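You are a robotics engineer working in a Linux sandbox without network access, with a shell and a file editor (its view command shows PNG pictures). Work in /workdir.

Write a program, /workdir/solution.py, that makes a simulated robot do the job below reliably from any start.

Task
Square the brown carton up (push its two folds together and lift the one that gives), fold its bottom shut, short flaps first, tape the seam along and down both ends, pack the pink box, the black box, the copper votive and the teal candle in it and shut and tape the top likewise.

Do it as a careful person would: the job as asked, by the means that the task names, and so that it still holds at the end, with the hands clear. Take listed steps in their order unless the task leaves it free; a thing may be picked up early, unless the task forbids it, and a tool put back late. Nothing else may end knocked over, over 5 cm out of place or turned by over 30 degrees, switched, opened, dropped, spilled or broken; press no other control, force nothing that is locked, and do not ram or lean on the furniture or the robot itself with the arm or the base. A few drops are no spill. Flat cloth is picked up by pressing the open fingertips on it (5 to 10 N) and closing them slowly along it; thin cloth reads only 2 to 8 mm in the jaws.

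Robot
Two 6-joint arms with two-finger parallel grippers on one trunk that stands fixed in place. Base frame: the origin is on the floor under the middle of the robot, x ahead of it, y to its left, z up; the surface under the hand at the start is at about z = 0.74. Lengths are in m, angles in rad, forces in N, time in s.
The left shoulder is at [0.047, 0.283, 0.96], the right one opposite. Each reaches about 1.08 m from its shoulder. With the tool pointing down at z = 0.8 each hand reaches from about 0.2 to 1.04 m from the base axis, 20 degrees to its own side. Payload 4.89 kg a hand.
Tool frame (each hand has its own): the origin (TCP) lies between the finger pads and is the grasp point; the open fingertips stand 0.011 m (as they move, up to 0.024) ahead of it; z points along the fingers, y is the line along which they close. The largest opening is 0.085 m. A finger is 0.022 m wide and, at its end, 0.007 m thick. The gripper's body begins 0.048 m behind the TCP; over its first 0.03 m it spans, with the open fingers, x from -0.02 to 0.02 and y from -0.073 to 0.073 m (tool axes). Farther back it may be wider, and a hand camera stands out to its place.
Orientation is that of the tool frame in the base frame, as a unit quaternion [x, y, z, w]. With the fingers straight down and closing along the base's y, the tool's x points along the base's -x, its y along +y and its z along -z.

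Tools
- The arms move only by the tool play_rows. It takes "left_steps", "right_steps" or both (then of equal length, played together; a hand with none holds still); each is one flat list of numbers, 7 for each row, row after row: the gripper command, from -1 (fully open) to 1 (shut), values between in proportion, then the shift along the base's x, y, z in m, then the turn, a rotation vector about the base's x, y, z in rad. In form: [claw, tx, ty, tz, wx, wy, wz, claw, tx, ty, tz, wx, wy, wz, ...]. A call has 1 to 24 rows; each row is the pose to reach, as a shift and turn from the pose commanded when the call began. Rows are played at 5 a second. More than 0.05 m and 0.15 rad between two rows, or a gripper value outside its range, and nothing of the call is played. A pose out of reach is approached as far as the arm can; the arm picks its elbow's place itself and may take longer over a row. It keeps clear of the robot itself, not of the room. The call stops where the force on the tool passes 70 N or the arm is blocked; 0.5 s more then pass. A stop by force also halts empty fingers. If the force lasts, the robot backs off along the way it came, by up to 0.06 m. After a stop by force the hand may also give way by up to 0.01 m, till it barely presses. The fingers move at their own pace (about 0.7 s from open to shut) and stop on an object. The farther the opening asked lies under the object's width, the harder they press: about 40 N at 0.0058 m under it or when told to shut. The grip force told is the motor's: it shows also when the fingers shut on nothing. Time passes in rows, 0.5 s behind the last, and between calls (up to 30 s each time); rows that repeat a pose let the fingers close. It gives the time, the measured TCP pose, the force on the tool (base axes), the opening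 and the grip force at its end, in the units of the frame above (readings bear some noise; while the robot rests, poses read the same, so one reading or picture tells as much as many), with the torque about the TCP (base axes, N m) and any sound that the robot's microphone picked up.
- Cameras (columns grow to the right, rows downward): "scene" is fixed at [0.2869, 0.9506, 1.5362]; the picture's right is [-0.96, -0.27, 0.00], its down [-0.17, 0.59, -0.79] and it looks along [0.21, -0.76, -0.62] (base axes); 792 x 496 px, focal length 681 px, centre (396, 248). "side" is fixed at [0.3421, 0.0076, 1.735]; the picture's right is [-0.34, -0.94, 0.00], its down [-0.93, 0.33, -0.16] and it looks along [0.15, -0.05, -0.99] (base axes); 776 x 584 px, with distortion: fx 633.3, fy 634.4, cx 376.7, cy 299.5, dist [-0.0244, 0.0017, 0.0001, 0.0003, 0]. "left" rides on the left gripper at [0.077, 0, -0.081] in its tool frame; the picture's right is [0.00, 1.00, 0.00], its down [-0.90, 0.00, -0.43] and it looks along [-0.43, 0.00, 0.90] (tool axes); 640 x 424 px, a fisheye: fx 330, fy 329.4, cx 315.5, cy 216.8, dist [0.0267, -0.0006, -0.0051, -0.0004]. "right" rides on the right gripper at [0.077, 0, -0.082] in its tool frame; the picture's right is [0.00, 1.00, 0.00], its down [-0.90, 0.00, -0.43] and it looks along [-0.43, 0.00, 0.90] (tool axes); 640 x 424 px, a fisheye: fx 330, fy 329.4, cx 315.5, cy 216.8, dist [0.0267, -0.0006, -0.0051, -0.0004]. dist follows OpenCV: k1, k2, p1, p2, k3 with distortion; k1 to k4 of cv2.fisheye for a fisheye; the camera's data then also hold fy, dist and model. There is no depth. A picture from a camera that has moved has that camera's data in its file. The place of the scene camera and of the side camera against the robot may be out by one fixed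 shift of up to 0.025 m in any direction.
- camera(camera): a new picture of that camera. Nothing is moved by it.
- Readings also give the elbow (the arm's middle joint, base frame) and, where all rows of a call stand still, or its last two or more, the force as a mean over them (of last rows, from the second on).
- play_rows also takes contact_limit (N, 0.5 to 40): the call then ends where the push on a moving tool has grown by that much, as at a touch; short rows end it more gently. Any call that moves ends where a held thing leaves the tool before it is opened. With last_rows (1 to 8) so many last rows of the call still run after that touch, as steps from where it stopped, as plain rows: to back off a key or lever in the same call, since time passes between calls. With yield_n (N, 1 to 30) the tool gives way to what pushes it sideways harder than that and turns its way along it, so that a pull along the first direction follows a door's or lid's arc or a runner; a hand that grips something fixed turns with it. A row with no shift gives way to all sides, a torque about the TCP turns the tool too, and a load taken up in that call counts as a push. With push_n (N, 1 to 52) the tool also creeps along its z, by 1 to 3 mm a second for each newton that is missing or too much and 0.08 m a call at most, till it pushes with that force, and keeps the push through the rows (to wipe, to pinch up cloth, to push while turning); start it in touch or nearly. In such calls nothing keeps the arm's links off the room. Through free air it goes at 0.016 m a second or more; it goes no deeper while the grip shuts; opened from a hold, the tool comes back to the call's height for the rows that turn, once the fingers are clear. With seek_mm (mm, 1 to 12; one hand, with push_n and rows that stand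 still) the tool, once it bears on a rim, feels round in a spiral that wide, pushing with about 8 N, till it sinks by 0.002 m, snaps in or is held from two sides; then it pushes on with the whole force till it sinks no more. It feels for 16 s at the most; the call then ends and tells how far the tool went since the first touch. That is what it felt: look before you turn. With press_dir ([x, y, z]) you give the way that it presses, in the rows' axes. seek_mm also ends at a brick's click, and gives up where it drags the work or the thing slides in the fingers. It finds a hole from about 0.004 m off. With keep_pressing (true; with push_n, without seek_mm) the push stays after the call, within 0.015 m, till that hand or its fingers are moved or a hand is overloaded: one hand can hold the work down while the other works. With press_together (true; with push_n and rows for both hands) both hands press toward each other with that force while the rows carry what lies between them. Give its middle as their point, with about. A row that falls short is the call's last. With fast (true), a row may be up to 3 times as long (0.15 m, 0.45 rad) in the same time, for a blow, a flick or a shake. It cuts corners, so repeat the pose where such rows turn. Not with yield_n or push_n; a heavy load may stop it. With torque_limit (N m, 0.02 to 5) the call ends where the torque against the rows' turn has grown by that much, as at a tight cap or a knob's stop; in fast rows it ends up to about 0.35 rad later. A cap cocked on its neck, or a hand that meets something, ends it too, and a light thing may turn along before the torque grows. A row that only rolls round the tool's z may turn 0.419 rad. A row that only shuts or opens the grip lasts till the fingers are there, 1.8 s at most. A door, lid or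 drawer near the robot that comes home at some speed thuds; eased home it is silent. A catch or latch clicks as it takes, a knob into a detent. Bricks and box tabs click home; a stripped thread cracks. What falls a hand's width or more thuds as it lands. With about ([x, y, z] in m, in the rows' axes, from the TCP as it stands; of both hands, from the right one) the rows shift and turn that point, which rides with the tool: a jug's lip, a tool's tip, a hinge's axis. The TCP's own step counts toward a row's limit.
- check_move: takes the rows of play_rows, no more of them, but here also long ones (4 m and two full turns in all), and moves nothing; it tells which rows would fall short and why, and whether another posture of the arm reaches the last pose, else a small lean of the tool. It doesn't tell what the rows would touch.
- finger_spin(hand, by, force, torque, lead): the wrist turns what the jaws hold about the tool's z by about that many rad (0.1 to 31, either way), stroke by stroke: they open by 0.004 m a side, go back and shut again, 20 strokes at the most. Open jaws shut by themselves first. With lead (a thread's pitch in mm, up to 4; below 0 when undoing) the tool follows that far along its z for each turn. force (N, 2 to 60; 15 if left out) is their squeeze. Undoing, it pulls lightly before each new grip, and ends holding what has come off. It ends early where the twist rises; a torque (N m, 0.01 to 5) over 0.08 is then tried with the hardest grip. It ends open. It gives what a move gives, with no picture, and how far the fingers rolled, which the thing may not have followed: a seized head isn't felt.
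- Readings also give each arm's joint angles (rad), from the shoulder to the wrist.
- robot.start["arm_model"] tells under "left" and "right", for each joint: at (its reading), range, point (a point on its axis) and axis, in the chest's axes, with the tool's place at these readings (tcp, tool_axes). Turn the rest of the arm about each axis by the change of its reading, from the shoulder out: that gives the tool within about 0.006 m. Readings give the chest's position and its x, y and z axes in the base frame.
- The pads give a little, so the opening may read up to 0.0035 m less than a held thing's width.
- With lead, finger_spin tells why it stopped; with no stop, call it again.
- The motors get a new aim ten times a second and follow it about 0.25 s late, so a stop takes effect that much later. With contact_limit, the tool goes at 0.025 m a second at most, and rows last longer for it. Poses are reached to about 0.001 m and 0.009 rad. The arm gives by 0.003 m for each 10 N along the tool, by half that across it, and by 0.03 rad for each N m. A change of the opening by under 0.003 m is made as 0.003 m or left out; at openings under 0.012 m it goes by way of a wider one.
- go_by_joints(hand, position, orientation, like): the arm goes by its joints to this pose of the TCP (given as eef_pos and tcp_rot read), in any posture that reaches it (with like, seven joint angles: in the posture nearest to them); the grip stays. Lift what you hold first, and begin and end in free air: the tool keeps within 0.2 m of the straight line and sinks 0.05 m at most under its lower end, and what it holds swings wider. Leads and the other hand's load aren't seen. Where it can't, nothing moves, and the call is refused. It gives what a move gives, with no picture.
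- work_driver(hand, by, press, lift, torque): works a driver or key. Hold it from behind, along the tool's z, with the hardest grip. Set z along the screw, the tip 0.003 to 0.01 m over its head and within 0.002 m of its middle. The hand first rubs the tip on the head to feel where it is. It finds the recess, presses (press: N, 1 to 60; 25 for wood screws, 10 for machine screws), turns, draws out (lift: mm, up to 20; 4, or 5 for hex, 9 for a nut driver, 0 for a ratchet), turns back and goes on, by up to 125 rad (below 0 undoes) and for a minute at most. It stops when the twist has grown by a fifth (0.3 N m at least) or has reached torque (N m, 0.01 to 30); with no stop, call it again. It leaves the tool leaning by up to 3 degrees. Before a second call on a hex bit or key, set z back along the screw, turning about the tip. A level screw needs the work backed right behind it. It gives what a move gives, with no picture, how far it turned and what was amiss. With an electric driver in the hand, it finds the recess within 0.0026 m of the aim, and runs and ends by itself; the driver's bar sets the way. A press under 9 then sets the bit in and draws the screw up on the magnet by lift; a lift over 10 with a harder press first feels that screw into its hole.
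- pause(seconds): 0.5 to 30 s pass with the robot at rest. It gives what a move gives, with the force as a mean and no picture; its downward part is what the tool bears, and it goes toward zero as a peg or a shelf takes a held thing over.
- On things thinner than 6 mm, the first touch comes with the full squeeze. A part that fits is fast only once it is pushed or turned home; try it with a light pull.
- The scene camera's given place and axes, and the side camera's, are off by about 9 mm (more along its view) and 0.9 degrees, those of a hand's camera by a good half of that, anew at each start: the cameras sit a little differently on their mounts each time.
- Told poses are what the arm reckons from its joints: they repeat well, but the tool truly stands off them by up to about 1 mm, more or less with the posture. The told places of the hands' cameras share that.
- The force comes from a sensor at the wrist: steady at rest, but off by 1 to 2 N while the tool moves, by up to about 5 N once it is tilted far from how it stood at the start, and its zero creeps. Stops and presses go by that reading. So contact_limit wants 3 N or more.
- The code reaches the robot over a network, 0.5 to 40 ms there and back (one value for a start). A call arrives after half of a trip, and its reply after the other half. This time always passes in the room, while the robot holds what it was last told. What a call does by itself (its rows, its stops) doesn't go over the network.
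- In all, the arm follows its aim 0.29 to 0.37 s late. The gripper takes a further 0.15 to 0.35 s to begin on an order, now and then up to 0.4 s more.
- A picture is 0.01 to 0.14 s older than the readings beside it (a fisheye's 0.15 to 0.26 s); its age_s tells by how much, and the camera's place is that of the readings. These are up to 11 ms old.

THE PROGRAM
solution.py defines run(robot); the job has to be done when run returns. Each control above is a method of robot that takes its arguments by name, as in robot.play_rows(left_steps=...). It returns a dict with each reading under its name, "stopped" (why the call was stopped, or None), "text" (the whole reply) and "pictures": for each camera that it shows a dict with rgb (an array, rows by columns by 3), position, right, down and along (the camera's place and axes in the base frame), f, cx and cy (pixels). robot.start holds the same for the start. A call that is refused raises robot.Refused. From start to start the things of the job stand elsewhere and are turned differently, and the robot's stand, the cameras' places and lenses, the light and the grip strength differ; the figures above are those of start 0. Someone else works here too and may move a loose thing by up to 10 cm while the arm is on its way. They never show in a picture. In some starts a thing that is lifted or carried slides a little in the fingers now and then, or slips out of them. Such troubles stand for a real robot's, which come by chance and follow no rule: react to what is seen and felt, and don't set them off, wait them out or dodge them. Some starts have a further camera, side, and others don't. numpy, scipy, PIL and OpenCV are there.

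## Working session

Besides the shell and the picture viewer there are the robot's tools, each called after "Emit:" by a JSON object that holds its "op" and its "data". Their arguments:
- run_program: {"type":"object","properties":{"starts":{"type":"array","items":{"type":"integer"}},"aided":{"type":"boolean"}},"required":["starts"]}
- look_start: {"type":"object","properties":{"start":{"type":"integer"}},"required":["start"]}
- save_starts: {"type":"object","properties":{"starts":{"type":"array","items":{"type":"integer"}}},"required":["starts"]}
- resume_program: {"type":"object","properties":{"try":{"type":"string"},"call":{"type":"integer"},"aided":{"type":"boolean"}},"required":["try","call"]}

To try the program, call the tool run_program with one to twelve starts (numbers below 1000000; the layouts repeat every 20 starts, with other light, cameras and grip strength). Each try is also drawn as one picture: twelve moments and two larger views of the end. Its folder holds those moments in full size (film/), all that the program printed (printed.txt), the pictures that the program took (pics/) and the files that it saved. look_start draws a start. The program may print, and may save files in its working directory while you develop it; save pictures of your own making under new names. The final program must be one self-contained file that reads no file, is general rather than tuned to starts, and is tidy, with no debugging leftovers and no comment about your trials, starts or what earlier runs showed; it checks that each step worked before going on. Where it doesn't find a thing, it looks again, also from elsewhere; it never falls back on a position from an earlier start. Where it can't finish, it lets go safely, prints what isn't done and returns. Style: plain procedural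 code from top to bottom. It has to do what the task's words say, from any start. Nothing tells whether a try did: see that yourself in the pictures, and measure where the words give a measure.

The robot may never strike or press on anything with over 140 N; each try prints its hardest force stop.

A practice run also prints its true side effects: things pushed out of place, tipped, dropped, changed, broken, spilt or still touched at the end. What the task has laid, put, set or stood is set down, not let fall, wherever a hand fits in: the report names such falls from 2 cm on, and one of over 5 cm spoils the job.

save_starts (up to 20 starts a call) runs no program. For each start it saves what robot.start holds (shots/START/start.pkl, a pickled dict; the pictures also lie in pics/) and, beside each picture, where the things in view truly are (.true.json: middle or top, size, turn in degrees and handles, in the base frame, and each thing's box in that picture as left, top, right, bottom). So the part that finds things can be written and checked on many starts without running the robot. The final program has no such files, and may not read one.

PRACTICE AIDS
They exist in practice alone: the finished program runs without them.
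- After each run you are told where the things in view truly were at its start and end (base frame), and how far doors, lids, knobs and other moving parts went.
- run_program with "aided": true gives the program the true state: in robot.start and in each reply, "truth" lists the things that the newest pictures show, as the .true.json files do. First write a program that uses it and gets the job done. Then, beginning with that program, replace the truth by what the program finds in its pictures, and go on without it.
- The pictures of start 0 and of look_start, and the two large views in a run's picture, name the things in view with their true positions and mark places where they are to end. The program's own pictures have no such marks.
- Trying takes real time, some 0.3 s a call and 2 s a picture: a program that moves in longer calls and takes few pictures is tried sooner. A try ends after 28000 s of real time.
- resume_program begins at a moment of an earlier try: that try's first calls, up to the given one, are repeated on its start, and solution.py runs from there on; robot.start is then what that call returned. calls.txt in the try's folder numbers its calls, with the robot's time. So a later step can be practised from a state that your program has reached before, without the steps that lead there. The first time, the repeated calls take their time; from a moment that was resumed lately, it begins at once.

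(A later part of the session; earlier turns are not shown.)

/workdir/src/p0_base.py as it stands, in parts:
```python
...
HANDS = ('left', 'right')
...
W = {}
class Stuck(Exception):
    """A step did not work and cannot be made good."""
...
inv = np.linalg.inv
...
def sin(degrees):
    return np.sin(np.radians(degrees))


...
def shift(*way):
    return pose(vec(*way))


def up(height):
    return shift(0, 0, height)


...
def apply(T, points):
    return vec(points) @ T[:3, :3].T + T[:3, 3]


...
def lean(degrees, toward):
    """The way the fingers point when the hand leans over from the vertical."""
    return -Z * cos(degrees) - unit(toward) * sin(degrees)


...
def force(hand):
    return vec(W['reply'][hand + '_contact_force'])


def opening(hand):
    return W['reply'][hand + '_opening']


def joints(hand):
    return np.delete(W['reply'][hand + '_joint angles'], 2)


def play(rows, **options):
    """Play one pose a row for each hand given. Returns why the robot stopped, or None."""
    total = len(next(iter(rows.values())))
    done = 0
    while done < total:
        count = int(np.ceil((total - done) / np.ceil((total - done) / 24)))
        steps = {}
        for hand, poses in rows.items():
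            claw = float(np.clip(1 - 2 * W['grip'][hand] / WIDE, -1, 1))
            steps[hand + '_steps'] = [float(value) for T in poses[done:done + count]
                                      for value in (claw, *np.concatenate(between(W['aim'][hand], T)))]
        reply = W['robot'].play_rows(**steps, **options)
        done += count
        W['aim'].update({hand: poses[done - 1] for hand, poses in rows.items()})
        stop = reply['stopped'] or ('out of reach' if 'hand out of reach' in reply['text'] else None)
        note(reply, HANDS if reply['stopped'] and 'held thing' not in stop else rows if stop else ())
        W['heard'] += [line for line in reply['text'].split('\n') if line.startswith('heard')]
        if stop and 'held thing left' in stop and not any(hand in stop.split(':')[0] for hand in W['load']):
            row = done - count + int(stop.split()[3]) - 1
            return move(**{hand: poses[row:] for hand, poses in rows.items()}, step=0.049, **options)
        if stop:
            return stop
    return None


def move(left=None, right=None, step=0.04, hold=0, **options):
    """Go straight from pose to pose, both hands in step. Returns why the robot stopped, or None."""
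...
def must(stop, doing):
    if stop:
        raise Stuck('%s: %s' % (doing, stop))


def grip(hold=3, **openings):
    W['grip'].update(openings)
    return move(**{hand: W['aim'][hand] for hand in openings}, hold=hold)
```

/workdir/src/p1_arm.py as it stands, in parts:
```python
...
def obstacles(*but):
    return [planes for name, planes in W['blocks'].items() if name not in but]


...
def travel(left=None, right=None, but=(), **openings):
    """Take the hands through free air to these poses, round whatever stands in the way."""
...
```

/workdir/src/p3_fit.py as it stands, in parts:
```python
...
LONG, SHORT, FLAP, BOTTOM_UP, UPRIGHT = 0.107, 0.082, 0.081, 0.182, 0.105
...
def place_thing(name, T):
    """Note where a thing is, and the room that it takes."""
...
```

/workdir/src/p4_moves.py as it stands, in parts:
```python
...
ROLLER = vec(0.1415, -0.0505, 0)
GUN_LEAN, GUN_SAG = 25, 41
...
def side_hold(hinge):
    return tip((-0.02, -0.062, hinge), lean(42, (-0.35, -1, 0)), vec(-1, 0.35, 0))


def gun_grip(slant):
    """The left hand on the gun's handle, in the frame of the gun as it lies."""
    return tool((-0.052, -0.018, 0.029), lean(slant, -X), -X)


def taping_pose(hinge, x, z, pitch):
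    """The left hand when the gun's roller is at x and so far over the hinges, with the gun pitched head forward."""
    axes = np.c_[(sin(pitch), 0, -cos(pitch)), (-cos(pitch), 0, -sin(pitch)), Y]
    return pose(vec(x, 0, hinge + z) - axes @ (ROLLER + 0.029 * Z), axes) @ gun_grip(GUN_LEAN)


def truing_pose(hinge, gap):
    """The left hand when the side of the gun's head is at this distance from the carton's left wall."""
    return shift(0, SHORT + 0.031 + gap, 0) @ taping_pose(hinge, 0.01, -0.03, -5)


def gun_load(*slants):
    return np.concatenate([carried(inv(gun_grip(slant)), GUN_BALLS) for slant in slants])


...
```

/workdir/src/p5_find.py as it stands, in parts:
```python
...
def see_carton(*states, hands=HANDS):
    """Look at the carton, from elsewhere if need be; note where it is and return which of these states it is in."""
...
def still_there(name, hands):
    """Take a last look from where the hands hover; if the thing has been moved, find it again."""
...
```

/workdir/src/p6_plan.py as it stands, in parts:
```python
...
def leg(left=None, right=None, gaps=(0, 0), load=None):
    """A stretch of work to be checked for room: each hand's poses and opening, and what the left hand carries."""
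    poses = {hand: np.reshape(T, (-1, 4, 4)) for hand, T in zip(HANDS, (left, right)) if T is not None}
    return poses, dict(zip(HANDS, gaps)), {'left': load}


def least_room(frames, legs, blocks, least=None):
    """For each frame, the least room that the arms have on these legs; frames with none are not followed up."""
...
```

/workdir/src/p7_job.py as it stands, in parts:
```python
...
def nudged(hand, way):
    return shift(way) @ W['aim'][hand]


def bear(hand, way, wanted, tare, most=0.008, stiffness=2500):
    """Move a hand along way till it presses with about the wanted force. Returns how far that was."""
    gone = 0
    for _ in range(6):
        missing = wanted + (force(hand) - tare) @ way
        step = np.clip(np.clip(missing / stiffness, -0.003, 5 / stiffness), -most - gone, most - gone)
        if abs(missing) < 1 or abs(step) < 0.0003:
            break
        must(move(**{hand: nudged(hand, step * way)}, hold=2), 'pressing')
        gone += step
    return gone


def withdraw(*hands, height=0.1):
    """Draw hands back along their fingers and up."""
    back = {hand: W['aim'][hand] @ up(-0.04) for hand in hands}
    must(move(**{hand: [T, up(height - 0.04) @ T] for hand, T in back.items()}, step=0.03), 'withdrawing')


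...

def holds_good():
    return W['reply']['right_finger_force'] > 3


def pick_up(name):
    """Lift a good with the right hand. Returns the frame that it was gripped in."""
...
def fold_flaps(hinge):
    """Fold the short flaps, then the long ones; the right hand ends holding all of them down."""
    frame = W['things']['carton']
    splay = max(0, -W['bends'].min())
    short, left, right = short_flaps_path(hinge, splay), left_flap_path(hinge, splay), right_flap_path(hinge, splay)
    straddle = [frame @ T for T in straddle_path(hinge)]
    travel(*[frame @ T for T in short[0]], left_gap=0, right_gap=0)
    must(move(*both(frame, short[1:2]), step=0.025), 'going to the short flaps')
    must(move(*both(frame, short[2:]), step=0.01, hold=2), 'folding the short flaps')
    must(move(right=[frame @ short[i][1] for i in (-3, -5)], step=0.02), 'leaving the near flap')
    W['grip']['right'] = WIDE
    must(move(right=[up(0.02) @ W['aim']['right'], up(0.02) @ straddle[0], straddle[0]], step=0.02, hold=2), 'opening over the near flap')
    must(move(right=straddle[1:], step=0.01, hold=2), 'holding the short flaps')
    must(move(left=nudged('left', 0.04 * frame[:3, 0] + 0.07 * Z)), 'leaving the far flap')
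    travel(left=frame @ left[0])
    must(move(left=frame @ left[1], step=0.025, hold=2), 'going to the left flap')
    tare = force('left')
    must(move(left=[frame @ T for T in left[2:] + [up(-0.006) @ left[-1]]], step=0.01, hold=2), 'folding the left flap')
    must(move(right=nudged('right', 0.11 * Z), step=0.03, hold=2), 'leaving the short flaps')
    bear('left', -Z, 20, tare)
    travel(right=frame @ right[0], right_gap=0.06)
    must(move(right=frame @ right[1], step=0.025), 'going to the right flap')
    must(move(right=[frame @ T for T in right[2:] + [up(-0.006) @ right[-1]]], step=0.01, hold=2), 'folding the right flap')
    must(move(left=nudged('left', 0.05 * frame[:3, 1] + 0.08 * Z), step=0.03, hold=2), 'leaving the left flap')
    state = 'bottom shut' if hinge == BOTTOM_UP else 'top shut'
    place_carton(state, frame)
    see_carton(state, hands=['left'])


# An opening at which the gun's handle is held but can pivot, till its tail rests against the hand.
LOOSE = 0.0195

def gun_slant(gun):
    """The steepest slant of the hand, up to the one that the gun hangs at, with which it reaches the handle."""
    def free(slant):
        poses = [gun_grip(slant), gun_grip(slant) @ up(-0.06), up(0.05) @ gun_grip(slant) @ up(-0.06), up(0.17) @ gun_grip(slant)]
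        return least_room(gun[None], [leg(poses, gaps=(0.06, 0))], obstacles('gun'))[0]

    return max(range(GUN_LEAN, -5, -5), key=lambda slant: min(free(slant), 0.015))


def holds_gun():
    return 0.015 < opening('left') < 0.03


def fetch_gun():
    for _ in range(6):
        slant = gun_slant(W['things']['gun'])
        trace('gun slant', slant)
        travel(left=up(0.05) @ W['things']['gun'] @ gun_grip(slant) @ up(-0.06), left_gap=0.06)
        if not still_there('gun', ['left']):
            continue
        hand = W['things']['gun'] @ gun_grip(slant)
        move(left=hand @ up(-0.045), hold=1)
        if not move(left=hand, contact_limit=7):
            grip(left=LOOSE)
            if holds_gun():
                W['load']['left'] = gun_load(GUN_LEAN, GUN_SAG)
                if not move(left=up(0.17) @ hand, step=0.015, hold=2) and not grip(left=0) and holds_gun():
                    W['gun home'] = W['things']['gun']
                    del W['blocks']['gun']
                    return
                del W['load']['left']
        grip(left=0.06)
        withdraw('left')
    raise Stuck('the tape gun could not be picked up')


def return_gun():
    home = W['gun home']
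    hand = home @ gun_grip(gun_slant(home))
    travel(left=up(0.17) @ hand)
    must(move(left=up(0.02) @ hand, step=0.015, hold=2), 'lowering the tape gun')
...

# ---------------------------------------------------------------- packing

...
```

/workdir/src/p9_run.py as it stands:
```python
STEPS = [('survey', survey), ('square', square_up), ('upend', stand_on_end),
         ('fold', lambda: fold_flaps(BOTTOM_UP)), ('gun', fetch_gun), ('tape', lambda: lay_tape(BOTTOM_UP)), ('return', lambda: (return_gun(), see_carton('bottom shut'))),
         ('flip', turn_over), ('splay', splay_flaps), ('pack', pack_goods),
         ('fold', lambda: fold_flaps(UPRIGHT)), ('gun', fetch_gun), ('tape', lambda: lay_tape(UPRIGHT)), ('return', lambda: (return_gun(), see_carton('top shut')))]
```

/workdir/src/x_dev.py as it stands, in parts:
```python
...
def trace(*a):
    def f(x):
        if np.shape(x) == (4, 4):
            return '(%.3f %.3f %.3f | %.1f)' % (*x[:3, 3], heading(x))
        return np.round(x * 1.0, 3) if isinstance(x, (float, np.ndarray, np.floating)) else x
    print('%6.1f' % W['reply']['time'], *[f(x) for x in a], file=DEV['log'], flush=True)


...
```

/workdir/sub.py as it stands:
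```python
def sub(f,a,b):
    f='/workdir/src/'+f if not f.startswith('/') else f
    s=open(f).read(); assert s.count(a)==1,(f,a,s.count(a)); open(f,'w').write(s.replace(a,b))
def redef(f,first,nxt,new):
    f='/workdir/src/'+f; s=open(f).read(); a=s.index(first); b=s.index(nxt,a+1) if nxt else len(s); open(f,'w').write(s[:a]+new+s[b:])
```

```bash
cd /workdir && cat > /tmp/e.py <<'EOF'
from sub import *
sub('p0_base.py', '''def joints(hand):
    return np.delete(W['reply'][hand + '_joint angles'], 2)
''', '''def gripping(hand):
    return W['reply'][hand + '_finger_force'] > 3 and opening(hand) > 0.0008


def heard(sound):
    return ' '.join(W['heard']).count(sound)
''')
sub('p0_base.py', '''        if stop and 'held thing left' in stop and not any(hand in stop.split(':')[0] for hand in W['load']):
''', '''        if stop and 'held thing left' in stop and all(gripping(hand) for hand in W['load'] if hand in stop.split(':')[0]):
''')
sub('p7_job.py', '''    gone = 0
    for _ in range(6):
        missing = wanted + (force(hand) - tare) @ way
        step = np.clip(np.clip(missing / stiffness, -0.003, 5 / stiffness), -most - gone, most - gone)
        if abs(missing) < 1 or abs(step) < 0.0003:
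            break
''', '''    gone, felt = 0, 0
    for _ in range(7):
        before, felt = felt, (tare - force(hand)) @ way
        step = np.clip(np.clip((wanted - felt) / stiffness, -0.003, 5 / stiffness), -most - gone, most - gone)
        if abs(wanted - felt) < 0.8 or abs(step) < 0.0003 or 0.7 * wanted < before <= felt < min(before + 0.2, wanted):
            break
''')
sub('p7_job.py', '''def holds_good():
    return W['reply']['right_finger_force'] > 3


''', '')
s=open('src/p7_job.py').read().replace('holds_good()', "gripping('right')"); open('src/p7_job.py','w').write(s)
sub('p7_job.py', '''    must(move(right=frame @ right[1], step=0.025), 'going to the right flap')
''', '''    must(move(right=frame @ right[1], step=0.025, hold=2), 'going to the right flap')
    W['tare'] = force('right')
''')
redef('p7_job.py', "# An opening at which the gun", "# ---------------------------------------------------------------- packing", '''def gun_slant(gun):
    """The most slanting hand that reaches the gun's handle."""
    def free(slant):
        poses = [gun_grip(slant), gun_grip(slant) @ up(-0.06), up(0.05) @ gun_grip(slant) @ up(-0.06), up(0.17) @ gun_grip(slant)]
        return least_room(gun[None], [leg(poses, gaps=(0.06, 0))], obstacles('gun'))[0]

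    return max(range(GUN_LEAN, -5, -5), key=lambda slant: min(free(slant), 0.015))


def holds_gun():
    return gripping('left') and 0.015 < opening('left') < 0.035


def fetch_gun():
    """Lift the gun. Its handle rises first in a loose grip, so that the head hangs lower than it is to be for taping."""
    for _ in range(6):
        slant = gun_slant(W['things']['gun'])
        trace('gun slant', slant)
        travel(left=up(0.05) @ W['things']['gun'] @ gun_grip(slant) @ up(-0.06), left_gap=0.06)
        if not still_there('gun', ['left']):
            continue
        hand = W['things']['gun'] @ gun_grip(slant)
        move(left=hand @ up(-0.045), hold=1)
        if not move(left=hand, contact_limit=7):
            grip(left=0.0195)
            W['load']['left'] = gun_load(GUN_LEAN, GUN_SAG)
            if holds_gun():
                move(left=up(0.2 * sin(GUN_LEAN + 5 - slant)) @ hand, step=0.01, hold=2)
                grip(left=0)
            if holds_gun() and not move(left=up(0.17) @ hand, step=0.02, hold=1) and holds_gun():
                del W['blocks']['gun']
                return
            del W['load']['left']
        grip(left=0.06)
        withdraw('left')
    raise Stuck('the tape gun could not be picked up')


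def return_gun():
    home = W['things']['gun']
    hand = home @ gun_grip(gun_slant(home))
    W['load']['left'] = gun_load(GUN_LEAN, GUN_SAG)
    travel(left=up(0.17) @ hand)
    must(move(left=up(0.025) @ hand, step=0.015, hold=2), 'lowering the tape gun')
    move(left=up(-0.002) @ hand, contact_limit=8)
    del W['load']['left']
    grip(left=0.06)
    withdraw('left')
    place_thing('gun', home)


def true_gun(hinge):
    """Push the gun's head against the carton's left wall, which turns it in the fingers to a known lean."""
    frame = W['things']['carton']
    travel(left=frame @ truing_pose(hinge, 0.07))
    must(move(left=frame @ truing_pose(hinge, 0), step=0.01, hold=2), 'truing the tape gun')
    must(move(left=frame @ up(0.06) @ truing_pose(hinge, 0.025), step=0.025), 'leaving the wall')
    W['load']['left'] = gun_load(GUN_LEAN)


def hold_beside_seam(hinge):
    """The right hand gives the seam free and holds the carton down beside it."""
    frame = W['things']['carton']
    W['grip']['right'] = 0.066
    lifted = nudged('right', 0.04 * Z)
    must(move(right=[lifted, shift(-0.11 * frame[:3, 1]) @ lifted]), 'leaving the seam')
    W['grip']['right'] = 0
    must(move(right=up(0.03) @ frame @ side_hold(hinge), hold=2), 'going to the side')
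    W['tare'] = force('right')
    must(move(right=up(-0.003) @ frame @ side_hold(hinge), step=0.008, hold=2), 'holding the carton')


def lay_tape(hinge):
    """Roll the tape up the near end, along the seam and down the far end, and cut it.

    Returns whether the tape was heard to run on each of the three, and to part only at the blade."""
    frame = W['things']['carton']
    ahead = frame[:3, 0]

    def roll(*points, step=0.006):
        must(move(left=[frame @ taping_pose(hinge, *point) for point in points], step=step, hold=2), 'taping')

    def ran(rips):
        whole = heard('rip') >= rips and not heard('snap') and holds_gun()
        trace('tape heard', heard('rip'), heard('snap'), whole)
        W['heard'] = []
        return whole

    travel(left=frame @ taping_pose(hinge, -0.145, 0.01, 15))
    roll((-0.135, -0.047, 15), step=0.015)
    tare, W['heard'] = force('left'), []
    roll((-0.119, -0.047, 15))
    near = -0.119 + bear('left', ahead, 5.8, tare, 0.016, 800)
    roll((near, 0.004, 15), (near - 0.002, 0.012, 12), (near + 0.002, 0.019, 6), (near + 0.012, 0.019, 0), (near + 0.013, 0.013, 0))
    if not ran(1):
        return False
    top = 0.013 - bear('left', -Z, 8, tare, 0.014)
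    for x, pitch in ((-0.07, -3), (-0.04, -5), (0.02, -5), (0.06, -20), (0.075, -35), (0.09, -50)):
        roll((x, top, pitch), step=0.008)
        if x == -0.04 and W['grip']['right'] > 0:
            if not ran(1):
                return False
            hold_beside_seam(hinge)
        if (tare - force('left')) @ ahead > 5:
            return False
        top -= bear('left', -Z, 7.5, tare, 0.004, 2500 + 28 * pitch)
    tare[:2] = force('left')[:2]
    for far in near + np.arange(0.226, 0.25, 0.003):
        roll((far, top, -50))
        if (force('left') - tare)[2] < 2.5:
            break
    if not ran(3):
        return False
    roll((far, top - 0.006, -50))
    far -= bear('left', -ahead, 5.8, tare, 0.014, 800)
    roll((far, top - 0.055, -50))
    trace('near, top, far', near, top, far)
    whole = ran(1)
    for pitch in (-42, -37, -32, -27):
        roll((far + 0.0005 * max(pitch + 40, 0), top - 0.055, pitch))
        if heard('snap'):
            return whole
    return False


def clear_gun():
    """Take the gun's head off the carton, whichever face it is on."""
    frame = W['things']['carton']
    x = apply(inv(frame) @ W['aim']['left'] @ inv(gun_grip(GUN_LEAN)), ROLLER)[0]
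    out = frame[:3, 0] * np.sign(x) * (abs(x) > 0.1)
    must(move(left=[nudged('left', 0.03 * out + 0.01 * Z), nudged('left', 0.045 * out + 0.085 * Z)], step=0.015), 'leaving the tape')


def tape_seam(hinge):
    state = 'bottom shut' if hinge == BOTTOM_UP else 'top shut'
    for _ in range(3):
        fetch_gun()
        bear('right', -Z, 12 if W['grip']['right'] > 0 else 18, W['tare'])
        true_gun(hinge)
        whole = lay_tape(hinge)
        clear_gun()
        if whole:
            withdraw('right')
        return_gun()
        if see_carton(state, hands=HANDS if whole else ['left']) and whole:
            return
    raise Stuck('the tape does not hold')


''')
open('src/p9_run.py','w').write('''
# ---------------------------------------------------------------- the job

STEPS = [('find the things', survey),
         ('square the carton up', square_up),
         ('stand it on end', stand_on_end),
         ('fold its bottom shut', lambda: fold_flaps(BOTTOM_UP)),
         ('tape its bottom', lambda: tape_seam(BOTTOM_UP)),
         ('turn it upright', turn_over),
         ('spread its top flaps', splay_flaps),
         ('pack the goods', pack_goods),
         ('fold its top shut', lambda: fold_flaps(UPRIGHT)),
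         ('tape its top', lambda: tape_seam(UPRIGHT))]
''')
EOF
python3 /tmp/e.py && grep -n "joints(" src/*.py | grep -v solve_joints; grep -n "gun home" src/*.py; sed -i "/W\['gun home'\]/d" src/p5_find.py; cat lg; ./mk 9
```

```text
src/p5_find.py:179:            W['gun home'] = W['things']['gun']
#!/usr/bin/env python3
"""lg RUN [FIRST [LAST]] [-q]: compact log"""
import sys,glob,re
a=[x for x in sys.argv[1:] if x[0]!='-']; q='-q' in sys.argv
d=sorted(glob.glob('/workdir/runs/'+a[0]))[-1]; lo=int(a[1]) if len(a)>1 else 0; hi=int(a[2]) if len(a)>2 else (lo if len(a)>1 else 99)
k=-1; out=[]; last={}; lt=None
for l in open(d+'/log.txt'):
    l=l.rstrip()
    m=re.search(r'===== (\d+)',l)
    if m: k=int(m[1])
    if not lo<=k<=hi or l.startswith(('    ~','  File "/nix')) or l.strip().startswith(('~','^')): continue
    l=re.sub(r'; the commanded pose.*| \(the readings.*','',l).replace('the force on the tool changed by as much as was asked','TOUCH').replace('stopped in row','@').replace(', ',',')
    l=re.sub(r'stops so far[^|]*\|?','',l); l=re.sub(r' +',' ',l)
    if ' . l[' in l:
        if q and '@' not in l and 'heard' not in l: continue
        for h in 'lr':
            m=re.search(h+r'\[([^]]*)\] F\[([^]]*)\] o(\d+)(g\d+)?',l); p=list(map(float,(m[1]+','+m[2]+','+m[3]).split(',')))
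            if h in last and max(abs(x-y) for x,y in zip(p,last[h]))<1.6: l=l.replace(m[0],'')
            else: last[h]=p; l=l.replace(m[0],'%s[%s] F%s o%s'%(h,m[1],','.join('%d'%round(x) for x in p[3:6]),m[3]+(m[4] or '')))
        out.append(re.sub(r' +',' ',l.replace(' . ',' '))[:200])
    elif ' pic ' in l:
        t=l.split('TRUE')[1] if 'TRUE' in l else ''
        t=re.sub(r' (bw|rw)=\d+| \w[tb]f=0(?= |$)','',t)
        if 'scene' in l:
            if t!=lt and out: out[-1]+=' >>'+t
        elif t!=lt or not q: out.append(' '.join(l.split()[:4])+(t if t!=lt else ''))
        lt=t
    elif 'gun off' in l: out[-1]+=' G'+re.sub(r'.*gun off|twist |lean |\[[^]]*\]$','',l)
    else: out.append(l[:200])
print('\n'.join(out))
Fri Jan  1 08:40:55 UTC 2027
```

Emit:
{"op": "run_program", "data": {"starts": [0,1,2,4,5,6], "aided": true}}

```text
start 0: the program ran to its end; ended at 126 s after 54 calls; force stops 0; side effects: none; picture: runs/036_start0/film.png
truly, at the start (base frame, m): brown carton middle [0.545, 0.16, 0.742], turned -90.0 degrees; pink box middle [0.465, -0.274, 0.763], turned 117.0 degrees; brown carton inside top [0.5, 0.16, 0.823], turned -90.0 degrees; black box middle [0.645, -0.255, 0.757], turned 0.0 degrees; copper votive middle [0.512, -0.15, 0.771], turned 135.0 degrees; teal candle middle [0.559, -0.283, 0.773], turned 24.0 degrees; brown carton left top flap middle [0.632, 0.185, 0.748], turned to 0.0 degrees (shut 90.0, open 0.0); brown carton front top flap middle [0.636, 0.16, 0.742], turned to 0.0 degrees (shut 90.0, open 0.0); brown carton left wall middle [0.545, 0.185, 0.748], turned to 2.0 degrees (shut 90.0, open 0.0); red tape gun middle [0.549, 0.374, 0.769], turned 10.0 degrees; carton leaflet middle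 [0.884, 0.08, 0.873], turned -90.0 degrees; brown carton left bottom flap middle [0.458, 0.185, 0.748], turned to 0.0 degrees (shut 90.0, open 0.0); brown carton back top flap middle [0.636, 0.0, 0.751], turned to 0.0 degrees (shut 90.0, open 0.0); brown carton front bottom flap middle [0.454, 0.16, 0.742], turned to 0.0 degrees (shut 90.0, open 0.0); brown carton back wall middle [0.545, 0.0, 0.751], turned to 178.0 degrees (shut 90.0, open 0.0); brown carton right top flap middle [0.632, -0.025, 0.745], turned to -0.0 degrees (shut 90.0, open 0.0)
truly, at the end (base frame, m): brown carton middle [0.507, 0.143, 0.871], turned -172.0 degrees; pink box middle [0.465, -0.274, 0.763], turned 117.0 degrees; brown carton inside top [0.519, 0.062, 0.916], turned -172.0 degrees; black box middle [0.645, -0.255, 0.757], turned 0.0 degrees; copper votive middle [0.778, -0.22, 0.771], turned 136.0 degrees; teal candle middle [0.559, -0.283, 0.773], turned 24.0 degrees; brown carton right bottom flap middle [0.413, 0.047, 0.959], turned to -0.1 degrees (shut 90.0, open 0.0); brown carton left bottom flap middle [0.625, 0.077, 0.959], turned to -0.3 degrees (shut 90.0, open 0.0); brown carton front bottom flap middle [0.507, 0.142, 0.963], turned to 0.4 degrees (shut 90.0, open 0.0); brown carton right wall middle [0.413, 0.046, 0.871], turned to 90.0 degrees (shut 90.0, open 0.0); brown carton back bottom flap middle [0.531, -0.019, 0.963], turned to 0.0 degrees (shut 90.0, open 0.0); brown carton left wall middle [0.625, 0.077, 0.871], turned to 90.0 degrees (shut 90.0, open 0.0); brown carton back wall middle [0.531, -0.019, 0.871], turned to 90.0 degrees (shut 90.0, open 0.0); brown carton right top flap middle [0.413, 0.047, 0.784], turned to -0.0 degrees (shut 90.0, open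 0.0); brown carton left top flap middle [0.625, 0.077, 0.784], turned to -0.0 degrees (shut 90.0, open 0.0); brown carton front top flap middle [0.507, 0.142, 0.78], turned to 0.3 degrees (shut 90.0, open 0.0)
truly, parts that move: brown carton left top flap turns from 90 (shut) to 0 (open) degrees: 0 at the start, 0 to 0 on the way, -0 at the end; brown carton front top flap turns from 90 (shut) to 0 (open) degrees: 0 at the start, 0 to 0.3 on the way, 0.3 at the end; brown carton left wall turns from 90 (shut) to 0 (open) degrees: 2 at the start, 2 to 135 on the way, 90 at the end; brown carton left bottom flap turns from 90 (shut) to 0 (open) degrees: 0 at the start, -0.3 to 0 on the way, -0.3 at the end; brown carton back top flap turns from 90 (shut) to 0 (open) degrees: 0 at the start, 0 to 0.2 on the way, 0.2 at the end; brown carton front bottom flap turns from 90 (shut) to 0 (open) degrees: 0 at the start, 0 to 0.4 on the way, 0.4 at the end; brown carton back wall turns from 90 (shut) to 0 (open) degrees: 178 at the start, 45 to 178 on the way, 90 at the end; brown carton right top flap turns from 90 (shut) to 0 (open) degrees: -0 at the start, -0 to -0 on the way, -0 at the end
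FAILED 3 fold its bottom shut Stuck('on the way: out of reach') t=126

start 1: the program ran to its end; ended at 639 s after 278 calls; force stops 0; side effects: none; picture: runs/036_start1/film.png
truly, at the start (base frame, m): brown carton middle [0.616, 0.249, 0.742], turned -100.0 degrees; pink box middle [0.548, -0.093, 0.763], turned -123.0 degrees; brown carton inside top [0.572, 0.257, 0.823], turned -100.0 degrees; black box middle [0.68, -0.137, 0.757], turned -122.0 degrees; copper votive middle [0.75, -0.015, 0.771], turned 84.0 degrees; teal candle middle [0.431, -0.127, 0.773], turned 147.0 degrees; red tape gun middle [0.607, 0.477, 0.769], turned 10.0 degrees; brown carton left top flap middle [0.707, 0.259, 0.748], turned to 0.0 degrees (shut 90.0, open 0.0); brown carton left wall middle [0.621, 0.274, 0.748], turned to 2.0 degrees (shut 90.0, open 0.0); brown carton front top flap middle [0.706, 0.234, 0.742], turned to 0.0 degrees (shut 90.0, open 0.0); carton leaflet middle [0.897, 0.217, 0.873], turned -92.0 degrees; brown carton left bottom flap middle [0.534, 0.289, 0.748], turned to 0.0 degrees (shut 90.0, open 0.0); brown carton front bottom flap middle [0.526, 0.265, 0.742], turned to 0.0 degrees (shut 90.0, open 0.0); video lamp switch middle [0.8, -0.402, 1.033], slid to 0.008 (shut 0.0, open 0.008); brown carton back wall middle [0.589, 0.092, 0.751], turned to 178.0 degrees (shut 90.0, open 0.0); brown carton right bottom flap middle [0.498, 0.082, 0.745], turned to -0.0 degrees (shut 90.0, open 0.0)
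truly, at the end (base frame, m): brown carton middle [0.51, 0.173, 0.792], turned 16.0 degrees; pink box middle [0.563, 0.133, 0.77], turned -74.0 degrees; brown carton inside top [0.532, 0.095, 0.748], turned 16.0 degrees; black box middle [0.509, 0.058, 0.764], turned 107.0 degrees; copper votive middle [0.586, 0.062, 0.778], turned -4.0 degrees; teal candle middle [0.487, 0.13, 0.78], turned -121.0 degrees; brown carton front top flap middle [0.521, 0.134, 0.843], turned to 90.2 degrees (shut 90.0, open 0.0); brown carton left top flap middle [0.472, 0.079, 0.839], turned to 90.0 degrees (shut 90.0, open 0.0); brown carton back top flap middle [0.55, 0.057, 0.843], turned to 90.3 degrees (shut 90.0, open 0.0); brown carton right top flap middle [0.6, 0.113, 0.839], turned to 90.0 degrees (shut 90.0, open 0.0); brown carton left wall middle [0.433, 0.066, 0.792], turned to 87.6 degrees (shut 90.0, open 0.0); brown carton back wall middle [0.561, 0.018, 0.792], turned to 92.4 degrees (shut 90.0, open 0.0); brown carton right wall middle [0.638, 0.126, 0.792], turned to 87.6 degrees (shut 90.0, open 0.0); brown carton left bottom flap middle [0.472, 0.079, 0.745], turned to 89.7 degrees (shut 90.0, open 0.0); brown carton front bottom flap middle [0.521, 0.134, 0.742], turned to 90.0 degrees (shut 90.0, open 0.0); brown carton back bottom flap middle [0.55, 0.057, 0.742], turned to 90.0 degrees (shut 90.0, open 0.0)
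truly, parts that move: brown carton left top flap turns from 90 (shut) to 0 (open) degrees: 0 at the start, -42.5 to 90.6 on the way, 90 at the end; brown carton left wall turns from 90 (shut) to 0 (open) degrees: 2 at the start, 2 to 134.9 on the way, 87.6 at the end; brown carton front top flap turns from 90 (shut) to 0 (open) degrees: 0 at the start, -46.1 to 90.3 on the way, 90.2 at the end; brown carton left bottom flap turns from 90 (shut) to 0 (open) degrees: 0 at the start, -0.5 to 92.9 on the way, 89.7 at the end; brown carton front bottom flap turns from 90 (shut) to 0 (open) degrees: 0 at the start, 0 to 90.3 on the way, 90 at the end; video lamp switch slides from 0 (shut) to 8 (open) mm: 8 at the start, 8 to 8 on the way, 8 at the end; brown carton back wall turns from 90 (shut) to 0 (open) degrees: 178 at the start, 45.1 to 178 on the way, 92.4 at the end; brown carton right bottom flap turns from 90 (shut) to 0 (open) degrees: -0 at the start, -0 to 93.4 on the way, 89.7 at the end
done 9 t=639

start 2: the program ran to its end; ended at 127 s after 59 calls; force stops 0; side effects: none; picture: runs/036_start2/film.png
truly, at the start (base frame, m): brown carton middle [0.486, 0.236, 0.742], turned -76.0 degrees; pink box middle [0.396, -0.12, 0.763], turned -102.0 degrees; brown carton inside top [0.443, 0.225, 0.823], turned -76.0 degrees; black box middle [0.608, -0.044, 0.757], turned 19.0 degrees; copper votive middle [0.309, -0.079, 0.771], turned 149.0 degrees; teal candle middle [0.306, -0.25, 0.773], turned 167.0 degrees; red tape gun middle [0.473, 0.454, 0.769], turned 3.0 degrees; brown carton right wall middle [0.531, 0.056, 0.745], turned to 2.0 degrees (shut 90.0, open 0.0); brown carton left top flap middle [0.565, 0.281,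 0.748], turned to 0.0 degrees (shut 90.0, open 0.0); brown carton back wall middle [0.525, 0.081, 0.751], turned to 178.0 degrees (shut 90.0, open 0.0); brown carton right bottom flap middle [0.446, 0.035, 0.745], turned to -0.0 degrees (shut 90.0, open 0.0); brown carton back bottom flap middle [0.436, 0.058, 0.751], turned to 0.0 degrees (shut 90.0, open 0.0); brown carton right top flap middle [0.616, 0.078, 0.745], turned to -0.0 degrees (shut 90.0, open 0.0); brown carton back top flap middle [0.613, 0.103, 0.751], turned to 0.0 degrees (shut 90.0, open 0.0); carton leaflet middle [0.82, 0.023, 0.873], turned -88.0 degrees; brown carton front top flap middle [0.575, 0.258, 0.742], turned to 0.0 degrees (shut 90.0, open 0.0)
truly, at the end (base frame, m): brown carton middle [0.459, 0.203, 0.871], turned -179.0 degrees; pink box middle [0.396, -0.12, 0.763], turned -102.0 degrees; brown carton inside top [0.461, 0.121, 0.916], turned -179.0 degrees; black box middle [0.619, -0.161, 0.757], turned 19.0 degrees; copper votive middle [0.309, -0.079, 0.771], turned 149.0 degrees; teal candle middle [0.306, -0.25, 0.773], turned 167.0 degrees; brown carton right bottom flap middle [0.352, 0.118, 0.959], turned to -0.1 degrees (shut 90.0, open 0.0); brown carton front bottom flap middle [0.459, 0.202, 0.963], turned to 0.5 degrees (shut 90.0, open 0.0); brown carton left bottom flap middle [0.566, 0.123, 0.959], turned to 0.0 degrees (shut 90.0, open 0.0); brown carton back bottom flap middle [0.459, 0.039, 0.963], turned to 0.0 degrees (shut 90.0, open 0.0); brown carton right wall middle [0.352, 0.118, 0.871], turned to 88.2 degrees (shut 90.0, open 0.0); brown carton back wall middle [0.459, 0.039, 0.871], turned to 91.8 degrees (shut 90.0, open 0.0); brown carton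 left wall middle [0.566, 0.123, 0.871], turned to 88.2 degrees (shut 90.0, open 0.0); brown carton right top flap middle [0.352, 0.118, 0.784], turned to -0.0 degrees (shut 90.0, open 0.0); brown carton front top flap middle [0.459, 0.203, 0.78], turned to 0.0 degrees (shut 90.0, open 0.0); brown carton back top flap middle [0.459, 0.04, 0.78], turned to 1.1 degrees (shut 90.0, open 0.0)
truly, parts that move: brown carton right wall turns from 90 (shut) to 0 (open) degrees: 2 at the start, 2 to 135 on the way, 88.2 at the end; brown carton left top flap turns from 90 (shut) to 0 (open) degrees: 0 at the start, 0 to 0 on the way, 0 at the end; brown carton back wall turns from 90 (shut) to 0 (open) degrees: 178 at the start, 45 to 178 on the way, 91.8 at the end; brown carton right bottom flap turns from 90 (shut) to 0 (open) degrees: -0 at the start, -0.6 to -0 on the way, -0.1 at the end; brown carton back bottom flap turns from 90 (shut) to 0 (open) degrees: 0 at the start, 0 to 0 on the way, 0 at the end; brown carton right top flap turns from 90 (shut) to 0 (open) degrees: -0 at the start, -0 to -0 on the way, -0 at the end; brown carton back top flap turns from 90 (shut) to 0 (open) degrees: 0 at the start, 0 to 1.1 on the way, 1.1 at the end; brown carton front top flap turns from 90 (shut) to 0 (open) degrees: 0 at the start, 0 to 0 on the way, 0 at the end
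FAILED 3 fold its bottom shut Stuck('on the way: out of reach') t=126

start 4: the program ran to its end; ended at 79 s after 42 calls; force stops 0; side effects: none; picture: runs/036_start4/film.png
truly, at the start (base frame, m): brown carton middle [0.347, 0.143, 0.742], turned -63.0 degrees; pink box middle [0.253, -0.196, 0.763], turned -48.0 degrees; brown carton inside top [0.307, 0.123, 0.823], turned -63.0 degrees; black box middle [0.567, -0.193, 0.757], turned -139.0 degrees; copper votive middle [0.433, -0.25, 0.771], turned -37.0 degrees; teal candle middle [0.347, -0.245, 0.773], turned 101.0 degrees; carton leaflet middle [0.743, 0.009, 0.873], turned -91.0 degrees; video lamp switch middle [0.65, -0.502, 1.033], slid to 0.008 (shut 0.0, open 0.008); brown carton front top flap middle [0.428, 0.185, 0.742], turned to 0.0 degrees (shut 90.0, open 0.0); brown carton left top flap middle [0.413, 0.205, 0.748], turned to 0.0 degrees (shut 90.0, open 0.0); red tape gun middle [0.436, 0.416, 0.769], turned 11.0 degrees; brown carton back top flap middle [0.501, 0.042, 0.751], turned to 0.0 degrees (shut 90.0, open 0.0); brown carton right top flap middle [0.509, 0.018, 0.745], turned to -0.0 degrees (shut 90.0, open 0.0); brown carton left wall middle [0.335, 0.166, 0.748], turned to 2.0 degrees (shut 90.0, open 0.0); brown carton right wall middle [0.431, -0.022, 0.745], turned to 2.0 degrees (shut 90.0, open 0.0); brown carton back wall middle [0.419, 0.001, 0.751], turned to 178.0 degrees (shut 90.0, open 0.0)
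truly, at the end (base frame, m): brown carton middle [0.404, 0.01, 0.742], turned -77.0 degrees; pink box middle [0.253, -0.196, 0.763], turned -48.0 degrees; brown carton inside top [0.361, -0.001, 0.823], turned -77.0 degrees; black box middle [0.567, -0.193, 0.757], turned -139.0 degrees; copper votive middle [0.433, -0.25, 0.771], turned -37.0 degrees; teal candle middle [0.347, -0.245, 0.773], turned 101.0 degrees; brown carton left bottom flap middle [0.299, 0.077, 0.822], turned to -0.0 degrees (shut 90.0, open 0.0); brown carton back bottom flap middle [0.323, -0.046, 0.902], turned to 0.0 degrees (shut 90.0, open 0.0); brown carton left wall middle [0.384, 0.096, 0.822], turned to 77.2 degrees (shut 90.0, open 0.0); brown carton right bottom flap middle [0.347, -0.132, 0.821], turned to -0.0 degrees (shut 90.0, open 0.0); brown carton back wall middle [0.412, -0.025, 0.902], turned to 102.8 degrees (shut 90.0, open 0.0); brown carton front bottom flap middle [0.315, -0.011, 0.742], turned to 0.0 degrees (shut 90.0, open 0.0); brown carton right wall middle [0.433, -0.112, 0.821], turned to 77.2 degrees (shut 90.0, open 0.0); brown carton left top flap middle [0.469, 0.116, 0.822], turned to -0.0 degrees (shut 90.0, open 0.0); brown carton back top flap middle [0.501, -0.004, 0.902], turned to 0.0 degrees (shut 90.0, open 0.0); brown carton right top flap middle [0.518, -0.092, 0.821], turned to -0.0 degrees (shut 90.0, open 0.0)
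truly, parts that move: video lamp switch slides from 0 (shut) to 8 (open) mm: 8 at the start, 8 to 8 on the way, 8 at the end; brown carton front top flap turns from 90 (shut) to 0 (open) degrees: 0 at the start, 0 to 0.1 on the way, 0.1 at the end; brown carton left top flap turns from 90 (shut) to 0 (open) degrees: 0 at the start, 0 to 0 on the way, -0 at the end; brown carton back top flap turns from 90 (shut) to 0 (open) degrees: 0 at the start, 0 to 0 on the way, 0 at the end; brown carton right top flap turns from 90 (shut) to 0 (open) degrees: -0 at the start, -0 to -0 on the way, -0 at the end; brown carton left wall turns from 90 (shut) to 0 (open) degrees: 2 at the start, 2 to 129.2 on the way, 77.2 at the end; brown carton right wall turns from 90 (shut) to 0 (open) degrees: 2 at the start, 2 to 77.2 on the way, 77.2 at the end; brown carton back wall turns from 90 (shut) to 0 (open) degrees: 178 at the start, 50.8 to 178 on the way, 102.8 at the end
FAILED 2 stand it on end Stuck('on the way: out of reach') t=79

start 5: the program ran to its end; ended at 120 s after 56 calls; force stops 0; side effects: none; picture: runs/036_start5/film.png
truly, at the start (base frame, m): brown carton middle [0.495, 0.26, 0.742], turned -90.0 degrees; pink box middle [0.611, -0.085, 0.763], turned -166.0 degrees; brown carton inside top [0.45, 0.26, 0.823], turned -90.0 degrees; black box middle [0.465, -0.051, 0.757], turned 179.0 degrees; copper votive middle [0.5, -0.142, 0.771], turned -64.0 degrees; teal candle middle [0.411, -0.194, 0.773], turned -132.0 degrees; red tape gun middle [0.499, 0.474, 0.769], turned 10.0 degrees; video lamp switch middle [0.75, -0.402, 1.033], slid to 0.008 (shut 0.0, open 0.008); brown carton left top flap middle [0.582, 0.285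, 0.748], turned to 0.0 degrees (shut 90.0, open 0.0); brown carton right top flap middle [0.582, 0.075, 0.745], turned to -0.0 degrees (shut 90.0, open 0.0); brown carton left wall middle [0.495, 0.285, 0.748], turned to 2.0 degrees (shut 90.0, open 0.0); brown carton right wall middle [0.495, 0.075, 0.745], turned to 2.0 degrees (shut 90.0, open 0.0); brown carton back top flap middle [0.586, 0.1, 0.751], turned to 0.0 degrees (shut 90.0, open 0.0); brown carton front top flap middle [0.586, 0.26, 0.742], turned to 0.0 degrees (shut 90.0, open 0.0); brown carton back wall middle [0.495, 0.1, 0.751], turned to 178.0 degrees (shut 90.0, open 0.0); brown carton left bottom flap middle [0.408, 0.285, 0.748], turned to 0.0 degrees (shut 90.0, open 0.0)
truly, at the end (base frame, m): brown carton middle [0.482, 0.203, 0.871], turned -180.0 degrees; pink box middle [0.611, -0.085, 0.763], turned -166.0 degrees; brown carton inside top [0.482, 0.121, 0.916], turned -180.0 degrees; black box middle [0.465, -0.051, 0.757], turned 179.0 degrees; copper votive middle [0.5, -0.142, 0.771], turned -64.0 degrees; teal candle middle [0.411, -0.194, 0.773], turned -132.0 degrees; brown carton left bottom flap middle [0.588, 0.121, 0.959], turned to -0.5 degrees (shut 90.0, open 0.0); brown carton right bottom flap middle [0.374, 0.121, 0.959], turned to -0.3 degrees (shut 90.0, open 0.0); brown carton front bottom flap middle [0.482, 0.203, 0.963], turned to 0.6 degrees (shut 90.0, open 0.0); brown carton right wall middle [0.374, 0.121, 0.871], turned to 89.2 degrees (shut 90.0, open 0.0); brown carton left wall middle [0.588, 0.121, 0.871], turned to 89.2 degrees (shut 90.0, open 0.0); brown carton back bottom flap middle [0.48, 0.039, 0.963], turned to 0.0 degrees (shut 90.0, open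 0.0); brown carton right top flap middle [0.374, 0.121, 0.784], turned to 0.0 degrees (shut 90.0, open 0.0); brown carton back wall middle [0.48, 0.039, 0.871], turned to 90.8 degrees (shut 90.0, open 0.0); brown carton left top flap middle [0.588, 0.121, 0.784], turned to -0.0 degrees (shut 90.0, open 0.0); brown carton front top flap middle [0.482, 0.203, 0.78], turned to 0.0 degrees (shut 90.0, open 0.0)
truly, parts that move: video lamp switch slides from 0 (shut) to 8 (open) mm: 8 at the start, 8 to 8 on the way, 8 at the end; brown carton left top flap turns from 90 (shut) to 0 (open) degrees: 0 at the start, 0 to 0 on the way, -0 at the end; brown carton right top flap turns from 90 (shut) to 0 (open) degrees: -0 at the start, -0 to -0 on the way, 0 at the end; brown carton left wall turns from 90 (shut) to 0 (open) degrees: 2 at the start, 2 to 135 on the way, 89.2 at the end; brown carton right wall turns from 90 (shut) to 0 (open) degrees: 2 at the start, 2 to 90.4 on the way, 89.2 at the end; brown carton back top flap turns from 90 (shut) to 0 (open) degrees: 0 at the start, 0 to 0 on the way, 0 at the end; brown carton front top flap turns from 90 (shut) to 0 (open) degrees: 0 at the start, 0 to 0 on the way, 0 at the end; brown carton back wall turns from 90 (shut) to 0 (open) degrees: 178 at the start, 45 to 178 on the way, 90.8 at the end
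FAILED 3 fold its bottom shut Stuck('on the way: out of reach') t=120

start 6: the program ran to its end; ended at 653 s after 280 calls; force stops 0; side effects: carton back top is still touched; carton front top is still touched; tape gun is still touched; picture: runs/036_start6/film.png
truly, at the start (base frame, m): brown carton middle [0.48, 0.146, 0.742], turned -82.0 degrees; pink box middle [0.304, -0.066, 0.763], turned -15.0 degrees; brown carton inside top [0.436, 0.14, 0.823], turned -82.0 degrees; black box middle [0.707, -0.158, 0.757], turned -140.0 degrees; copper votive middle [0.47, -0.175, 0.771], turned -53.0 degrees; teal candle middle [0.388, -0.171, 0.773], turned 112.0 degrees; carton leaflet middle [0.755, 0.272, 0.873], turned -95.0 degrees; brown carton right wall middle [0.507, -0.037, 0.745], turned to 2.0 degrees (shut 90.0, open 0.0); brown carton back wall middle [0.503, -0.012, 0.751], turned to 178.0 degrees (shut 90.0, open 0.0); brown carton back top flap middle [0.593, 0.001, 0.751], turned to 0.0 degrees (shut 90.0, open 0.0); brown carton right bottom flap middle [0.42, -0.049, 0.745], turned to -0.0 degrees (shut 90.0, open 0.0); brown carton back bottom flap middle [0.413, -0.025, 0.751], turned to 0.0 degrees (shut 90.0, open 0.0); brown carton left top flap middle [0.563, 0.183, 0.748], turned to 0.0 degrees (shut 90.0, open 0.0); red tape gun middle [0.457, 0.502, 0.769], turned -2.0 degrees; brown carton front top flap middle [0.571, 0.159, 0.742], turned to 0.0 degrees (shut 90.0, open 0.0); video lamp middle [0.641, -0.5, 0.513], turned 90.0 degrees
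truly, at the end (base frame, m): brown carton middle [0.407, 0.111, 0.792], turned 9.0 degrees; pink box middle [0.454, 0.065, 0.77], turned 99.0 degrees; brown carton inside top [0.42, 0.03, 0.748], turned 9.0 degrees; black box middle [0.392, -0.005, 0.764], turned 99.0 degrees; copper votive middle [0.468, -0.011, 0.778], turned -150.0 degrees; teal candle middle [0.379, 0.07, 0.78], turned -179.0 degrees; brown carton right top flap middle [0.489, 0.039, 0.839], turned to 89.7 degrees (shut 90.0, open 0.0); brown carton back top flap middle [0.432, -0.01, 0.843], turned to 90.0 degrees (shut 90.0, open 0.0); red tape gun middle [0.201, -0.006, 0.955], turned 7.0 degrees; brown carton right wall middle [0.529, 0.047, 0.792], turned to 87.6 degrees (shut 90.0, open 0.0); brown carton front top flap middle [0.413, 0.071, 0.843], turned to 90.0 degrees (shut 90.0, open 0.0); brown carton back wall middle [0.439, -0.05, 0.792], turned to 92.4 degrees (shut 90.0, open 0.0); brown carton left top flap middle [0.357, 0.022, 0.839], turned to 89.7 degrees (shut 90.0, open 0.0); brown carton back bottom flap middle [0.432, -0.01, 0.742], turned to 90.0 degrees (shut 90.0, open 0.0); brown carton front bottom flap middle [0.413, 0.071, 0.742], turned to 90.0 degrees (shut 90.0, open 0.0); brown carton left bottom flap middle [0.357, 0.022, 0.745], turned to 89.7 degrees (shut 90.0, open 0.0)
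truly, parts that move: brown carton right wall turns from 90 (shut) to 0 (open) degrees: 2 at the start, 2 to 135 on the way, 87.6 at the end; brown carton back wall turns from 90 (shut) to 0 (open) degrees: 178 at the start, 45 to 178 on the way, 92.4 at the end; brown carton back top flap turns from 90 (shut) to 0 (open) degrees: 0 at the start, -49.6 to 90 on the way, 90 at the end; brown carton right bottom flap turns from 90 (shut) to 0 (open) degrees: -0 at the start, -1 to 92.1 on the way, 89.7 at the end; brown carton back bottom flap turns from 90 (shut) to 0 (open) degrees: 0 at the start, 0 to 90.3 on the way, 90 at the end; brown carton left top flap turns from 90 (shut) to 0 (open) degrees: 0 at the start, -46.3 to 90.2 on the way, 89.7 at the end; brown carton front top flap turns from 90 (shut) to 0 (open) degrees: 0 at the start, -41.2 to 90.3 on the way, 90 at the end; brown carton left wall turns from 90 (shut) to 0 (open) degrees: 2 at the start, 2 to 135 on the way, 87.6 at the end
FAILED 9 tape its top Stuck('taping: out of reach') t=653
```

```bash
cd /workdir; for s in 0 2 4 5 6; do echo == $s; grep -h "out of reach," runs/036_start$s/log.txt | head -1 | sed 's/F\[[^]]*\]//g' | cut -c1-300; grep -h -E "station|line .* in (fold|stand|lay|see|insp)" runs/036_start$s/log.txt | cut -c1-200; grep -A1 -h -E "line .* in (fold_f|stand|lay)" runs/036_start$s/log.txt | tail -1; done; grep -h "out of reach," runs/0[23]*/log.txt | grep -o "row [0-9]*: [^;]*" | sed 's/row [0-9]*: //' | sort | uniq -c
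```

```text
== 0
 124.8    . l[653, 107, 1101]  o0 r[367, 56, 1082]  o0 left hand out of reach, approached as far as the arm can: row 2 (row 2: the arm would meet the other arm; short by 0.018 m and 0.035 rad) | stops so far: 1
  16.1 station (0.520 0.060 0.740 | 8.0) 45 place (0.545 0.081 0.740 | 0.0) [0. 0. 0. 0.] [0. 0. 1. 0.]
  File "solution.py", line 1481, in fold_flaps
    travel(*[frame @ T for T in short[0]], left_gap=0, right_gap=0)
== 2
 125.2    . l[559, 168, 1216]  o0 r[305, 130, 1119]  o0 left hand out of reach, approached as far as the arm can: row 1 (row 1: the arm would meet the other arm; short by 0.027 m and 0.052 rad) | right hand out of reach, approached as far as the arm can: row 1 (row 1: the arm would mee
  15.6 station (0.460 0.120 0.740 | 0.0) 45 place (0.506 0.158 0.740 | 14.2) [0. 0. 0. 0.] [0. 1. 0. 0.]
  File "solution.py", line 1481, in fold_flaps
    travel(*[frame @ T for T in short[0]], left_gap=0, right_gap=0)
== 4
  76.9    . l[246, 124, 882]  o30 r[284, -113, 981]  o30 right hand out of reach, approached as far as the arm can: row 14 (row 14: the arm would meet the robot's body; short by 0.021 m and 0.105 rad)
  16.1 station (0.420 0.020 0.740 | 8.0) 32 place (0.383 0.072 0.740 | 11.2) [0. 0. 0. 0.] [0. 0. 0. 0.]
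  File "solution.py", line 1432, in stand_on_end
    travel(*[frames[0] @ T for T in pinch_pair(slant, 0.08)], left_gap=0.03, right_gap=0.03)
== 5
 117.0    . l[599, 177, 1066]  o0 r[265, 145, 1004]  o0 right hand out of reach, approached as far as the arm can: row 11 (row 11: the arm would meet the other arm; short by 0.019 m and 0.07 rad)
  15.9 station (0.480 0.120 0.740 | 0.0) 32 place (0.576 0.180 0.740 | 0.1) [0. 0. 0. 0.] [0. 0. 0. 0.]
  File "solution.py", line 1481, in fold_flaps
    travel(*[frame @ T for T in short[0]], left_gap=0, right_gap=0)
== 6
 653.1    . l[204, -5, 1012]  o22g26 r[490, 40, 865]  o61g3 left hand out of reach, approached as far as the arm can: row 2 (row 2: the arm would meet the robot's body; short by 0.008 m and 0.0 rad)
  16.0 station (0.420 0.020 0.740 | 8.0) 32 place (0.472 0.108 0.740 | 8.2) [1. 0. 0. 0.] [1. 0. 0. 0.]
  File "solution.py", line 1594, in lay_tape
    roll((-0.135, -0.047, 15), step=0.015)
      1 joint 3 at its end (1 is at the shoulder)
      3 the arm would mee
      7 the arm would meet the other arm
      9 the arm would meet the robot's body
```

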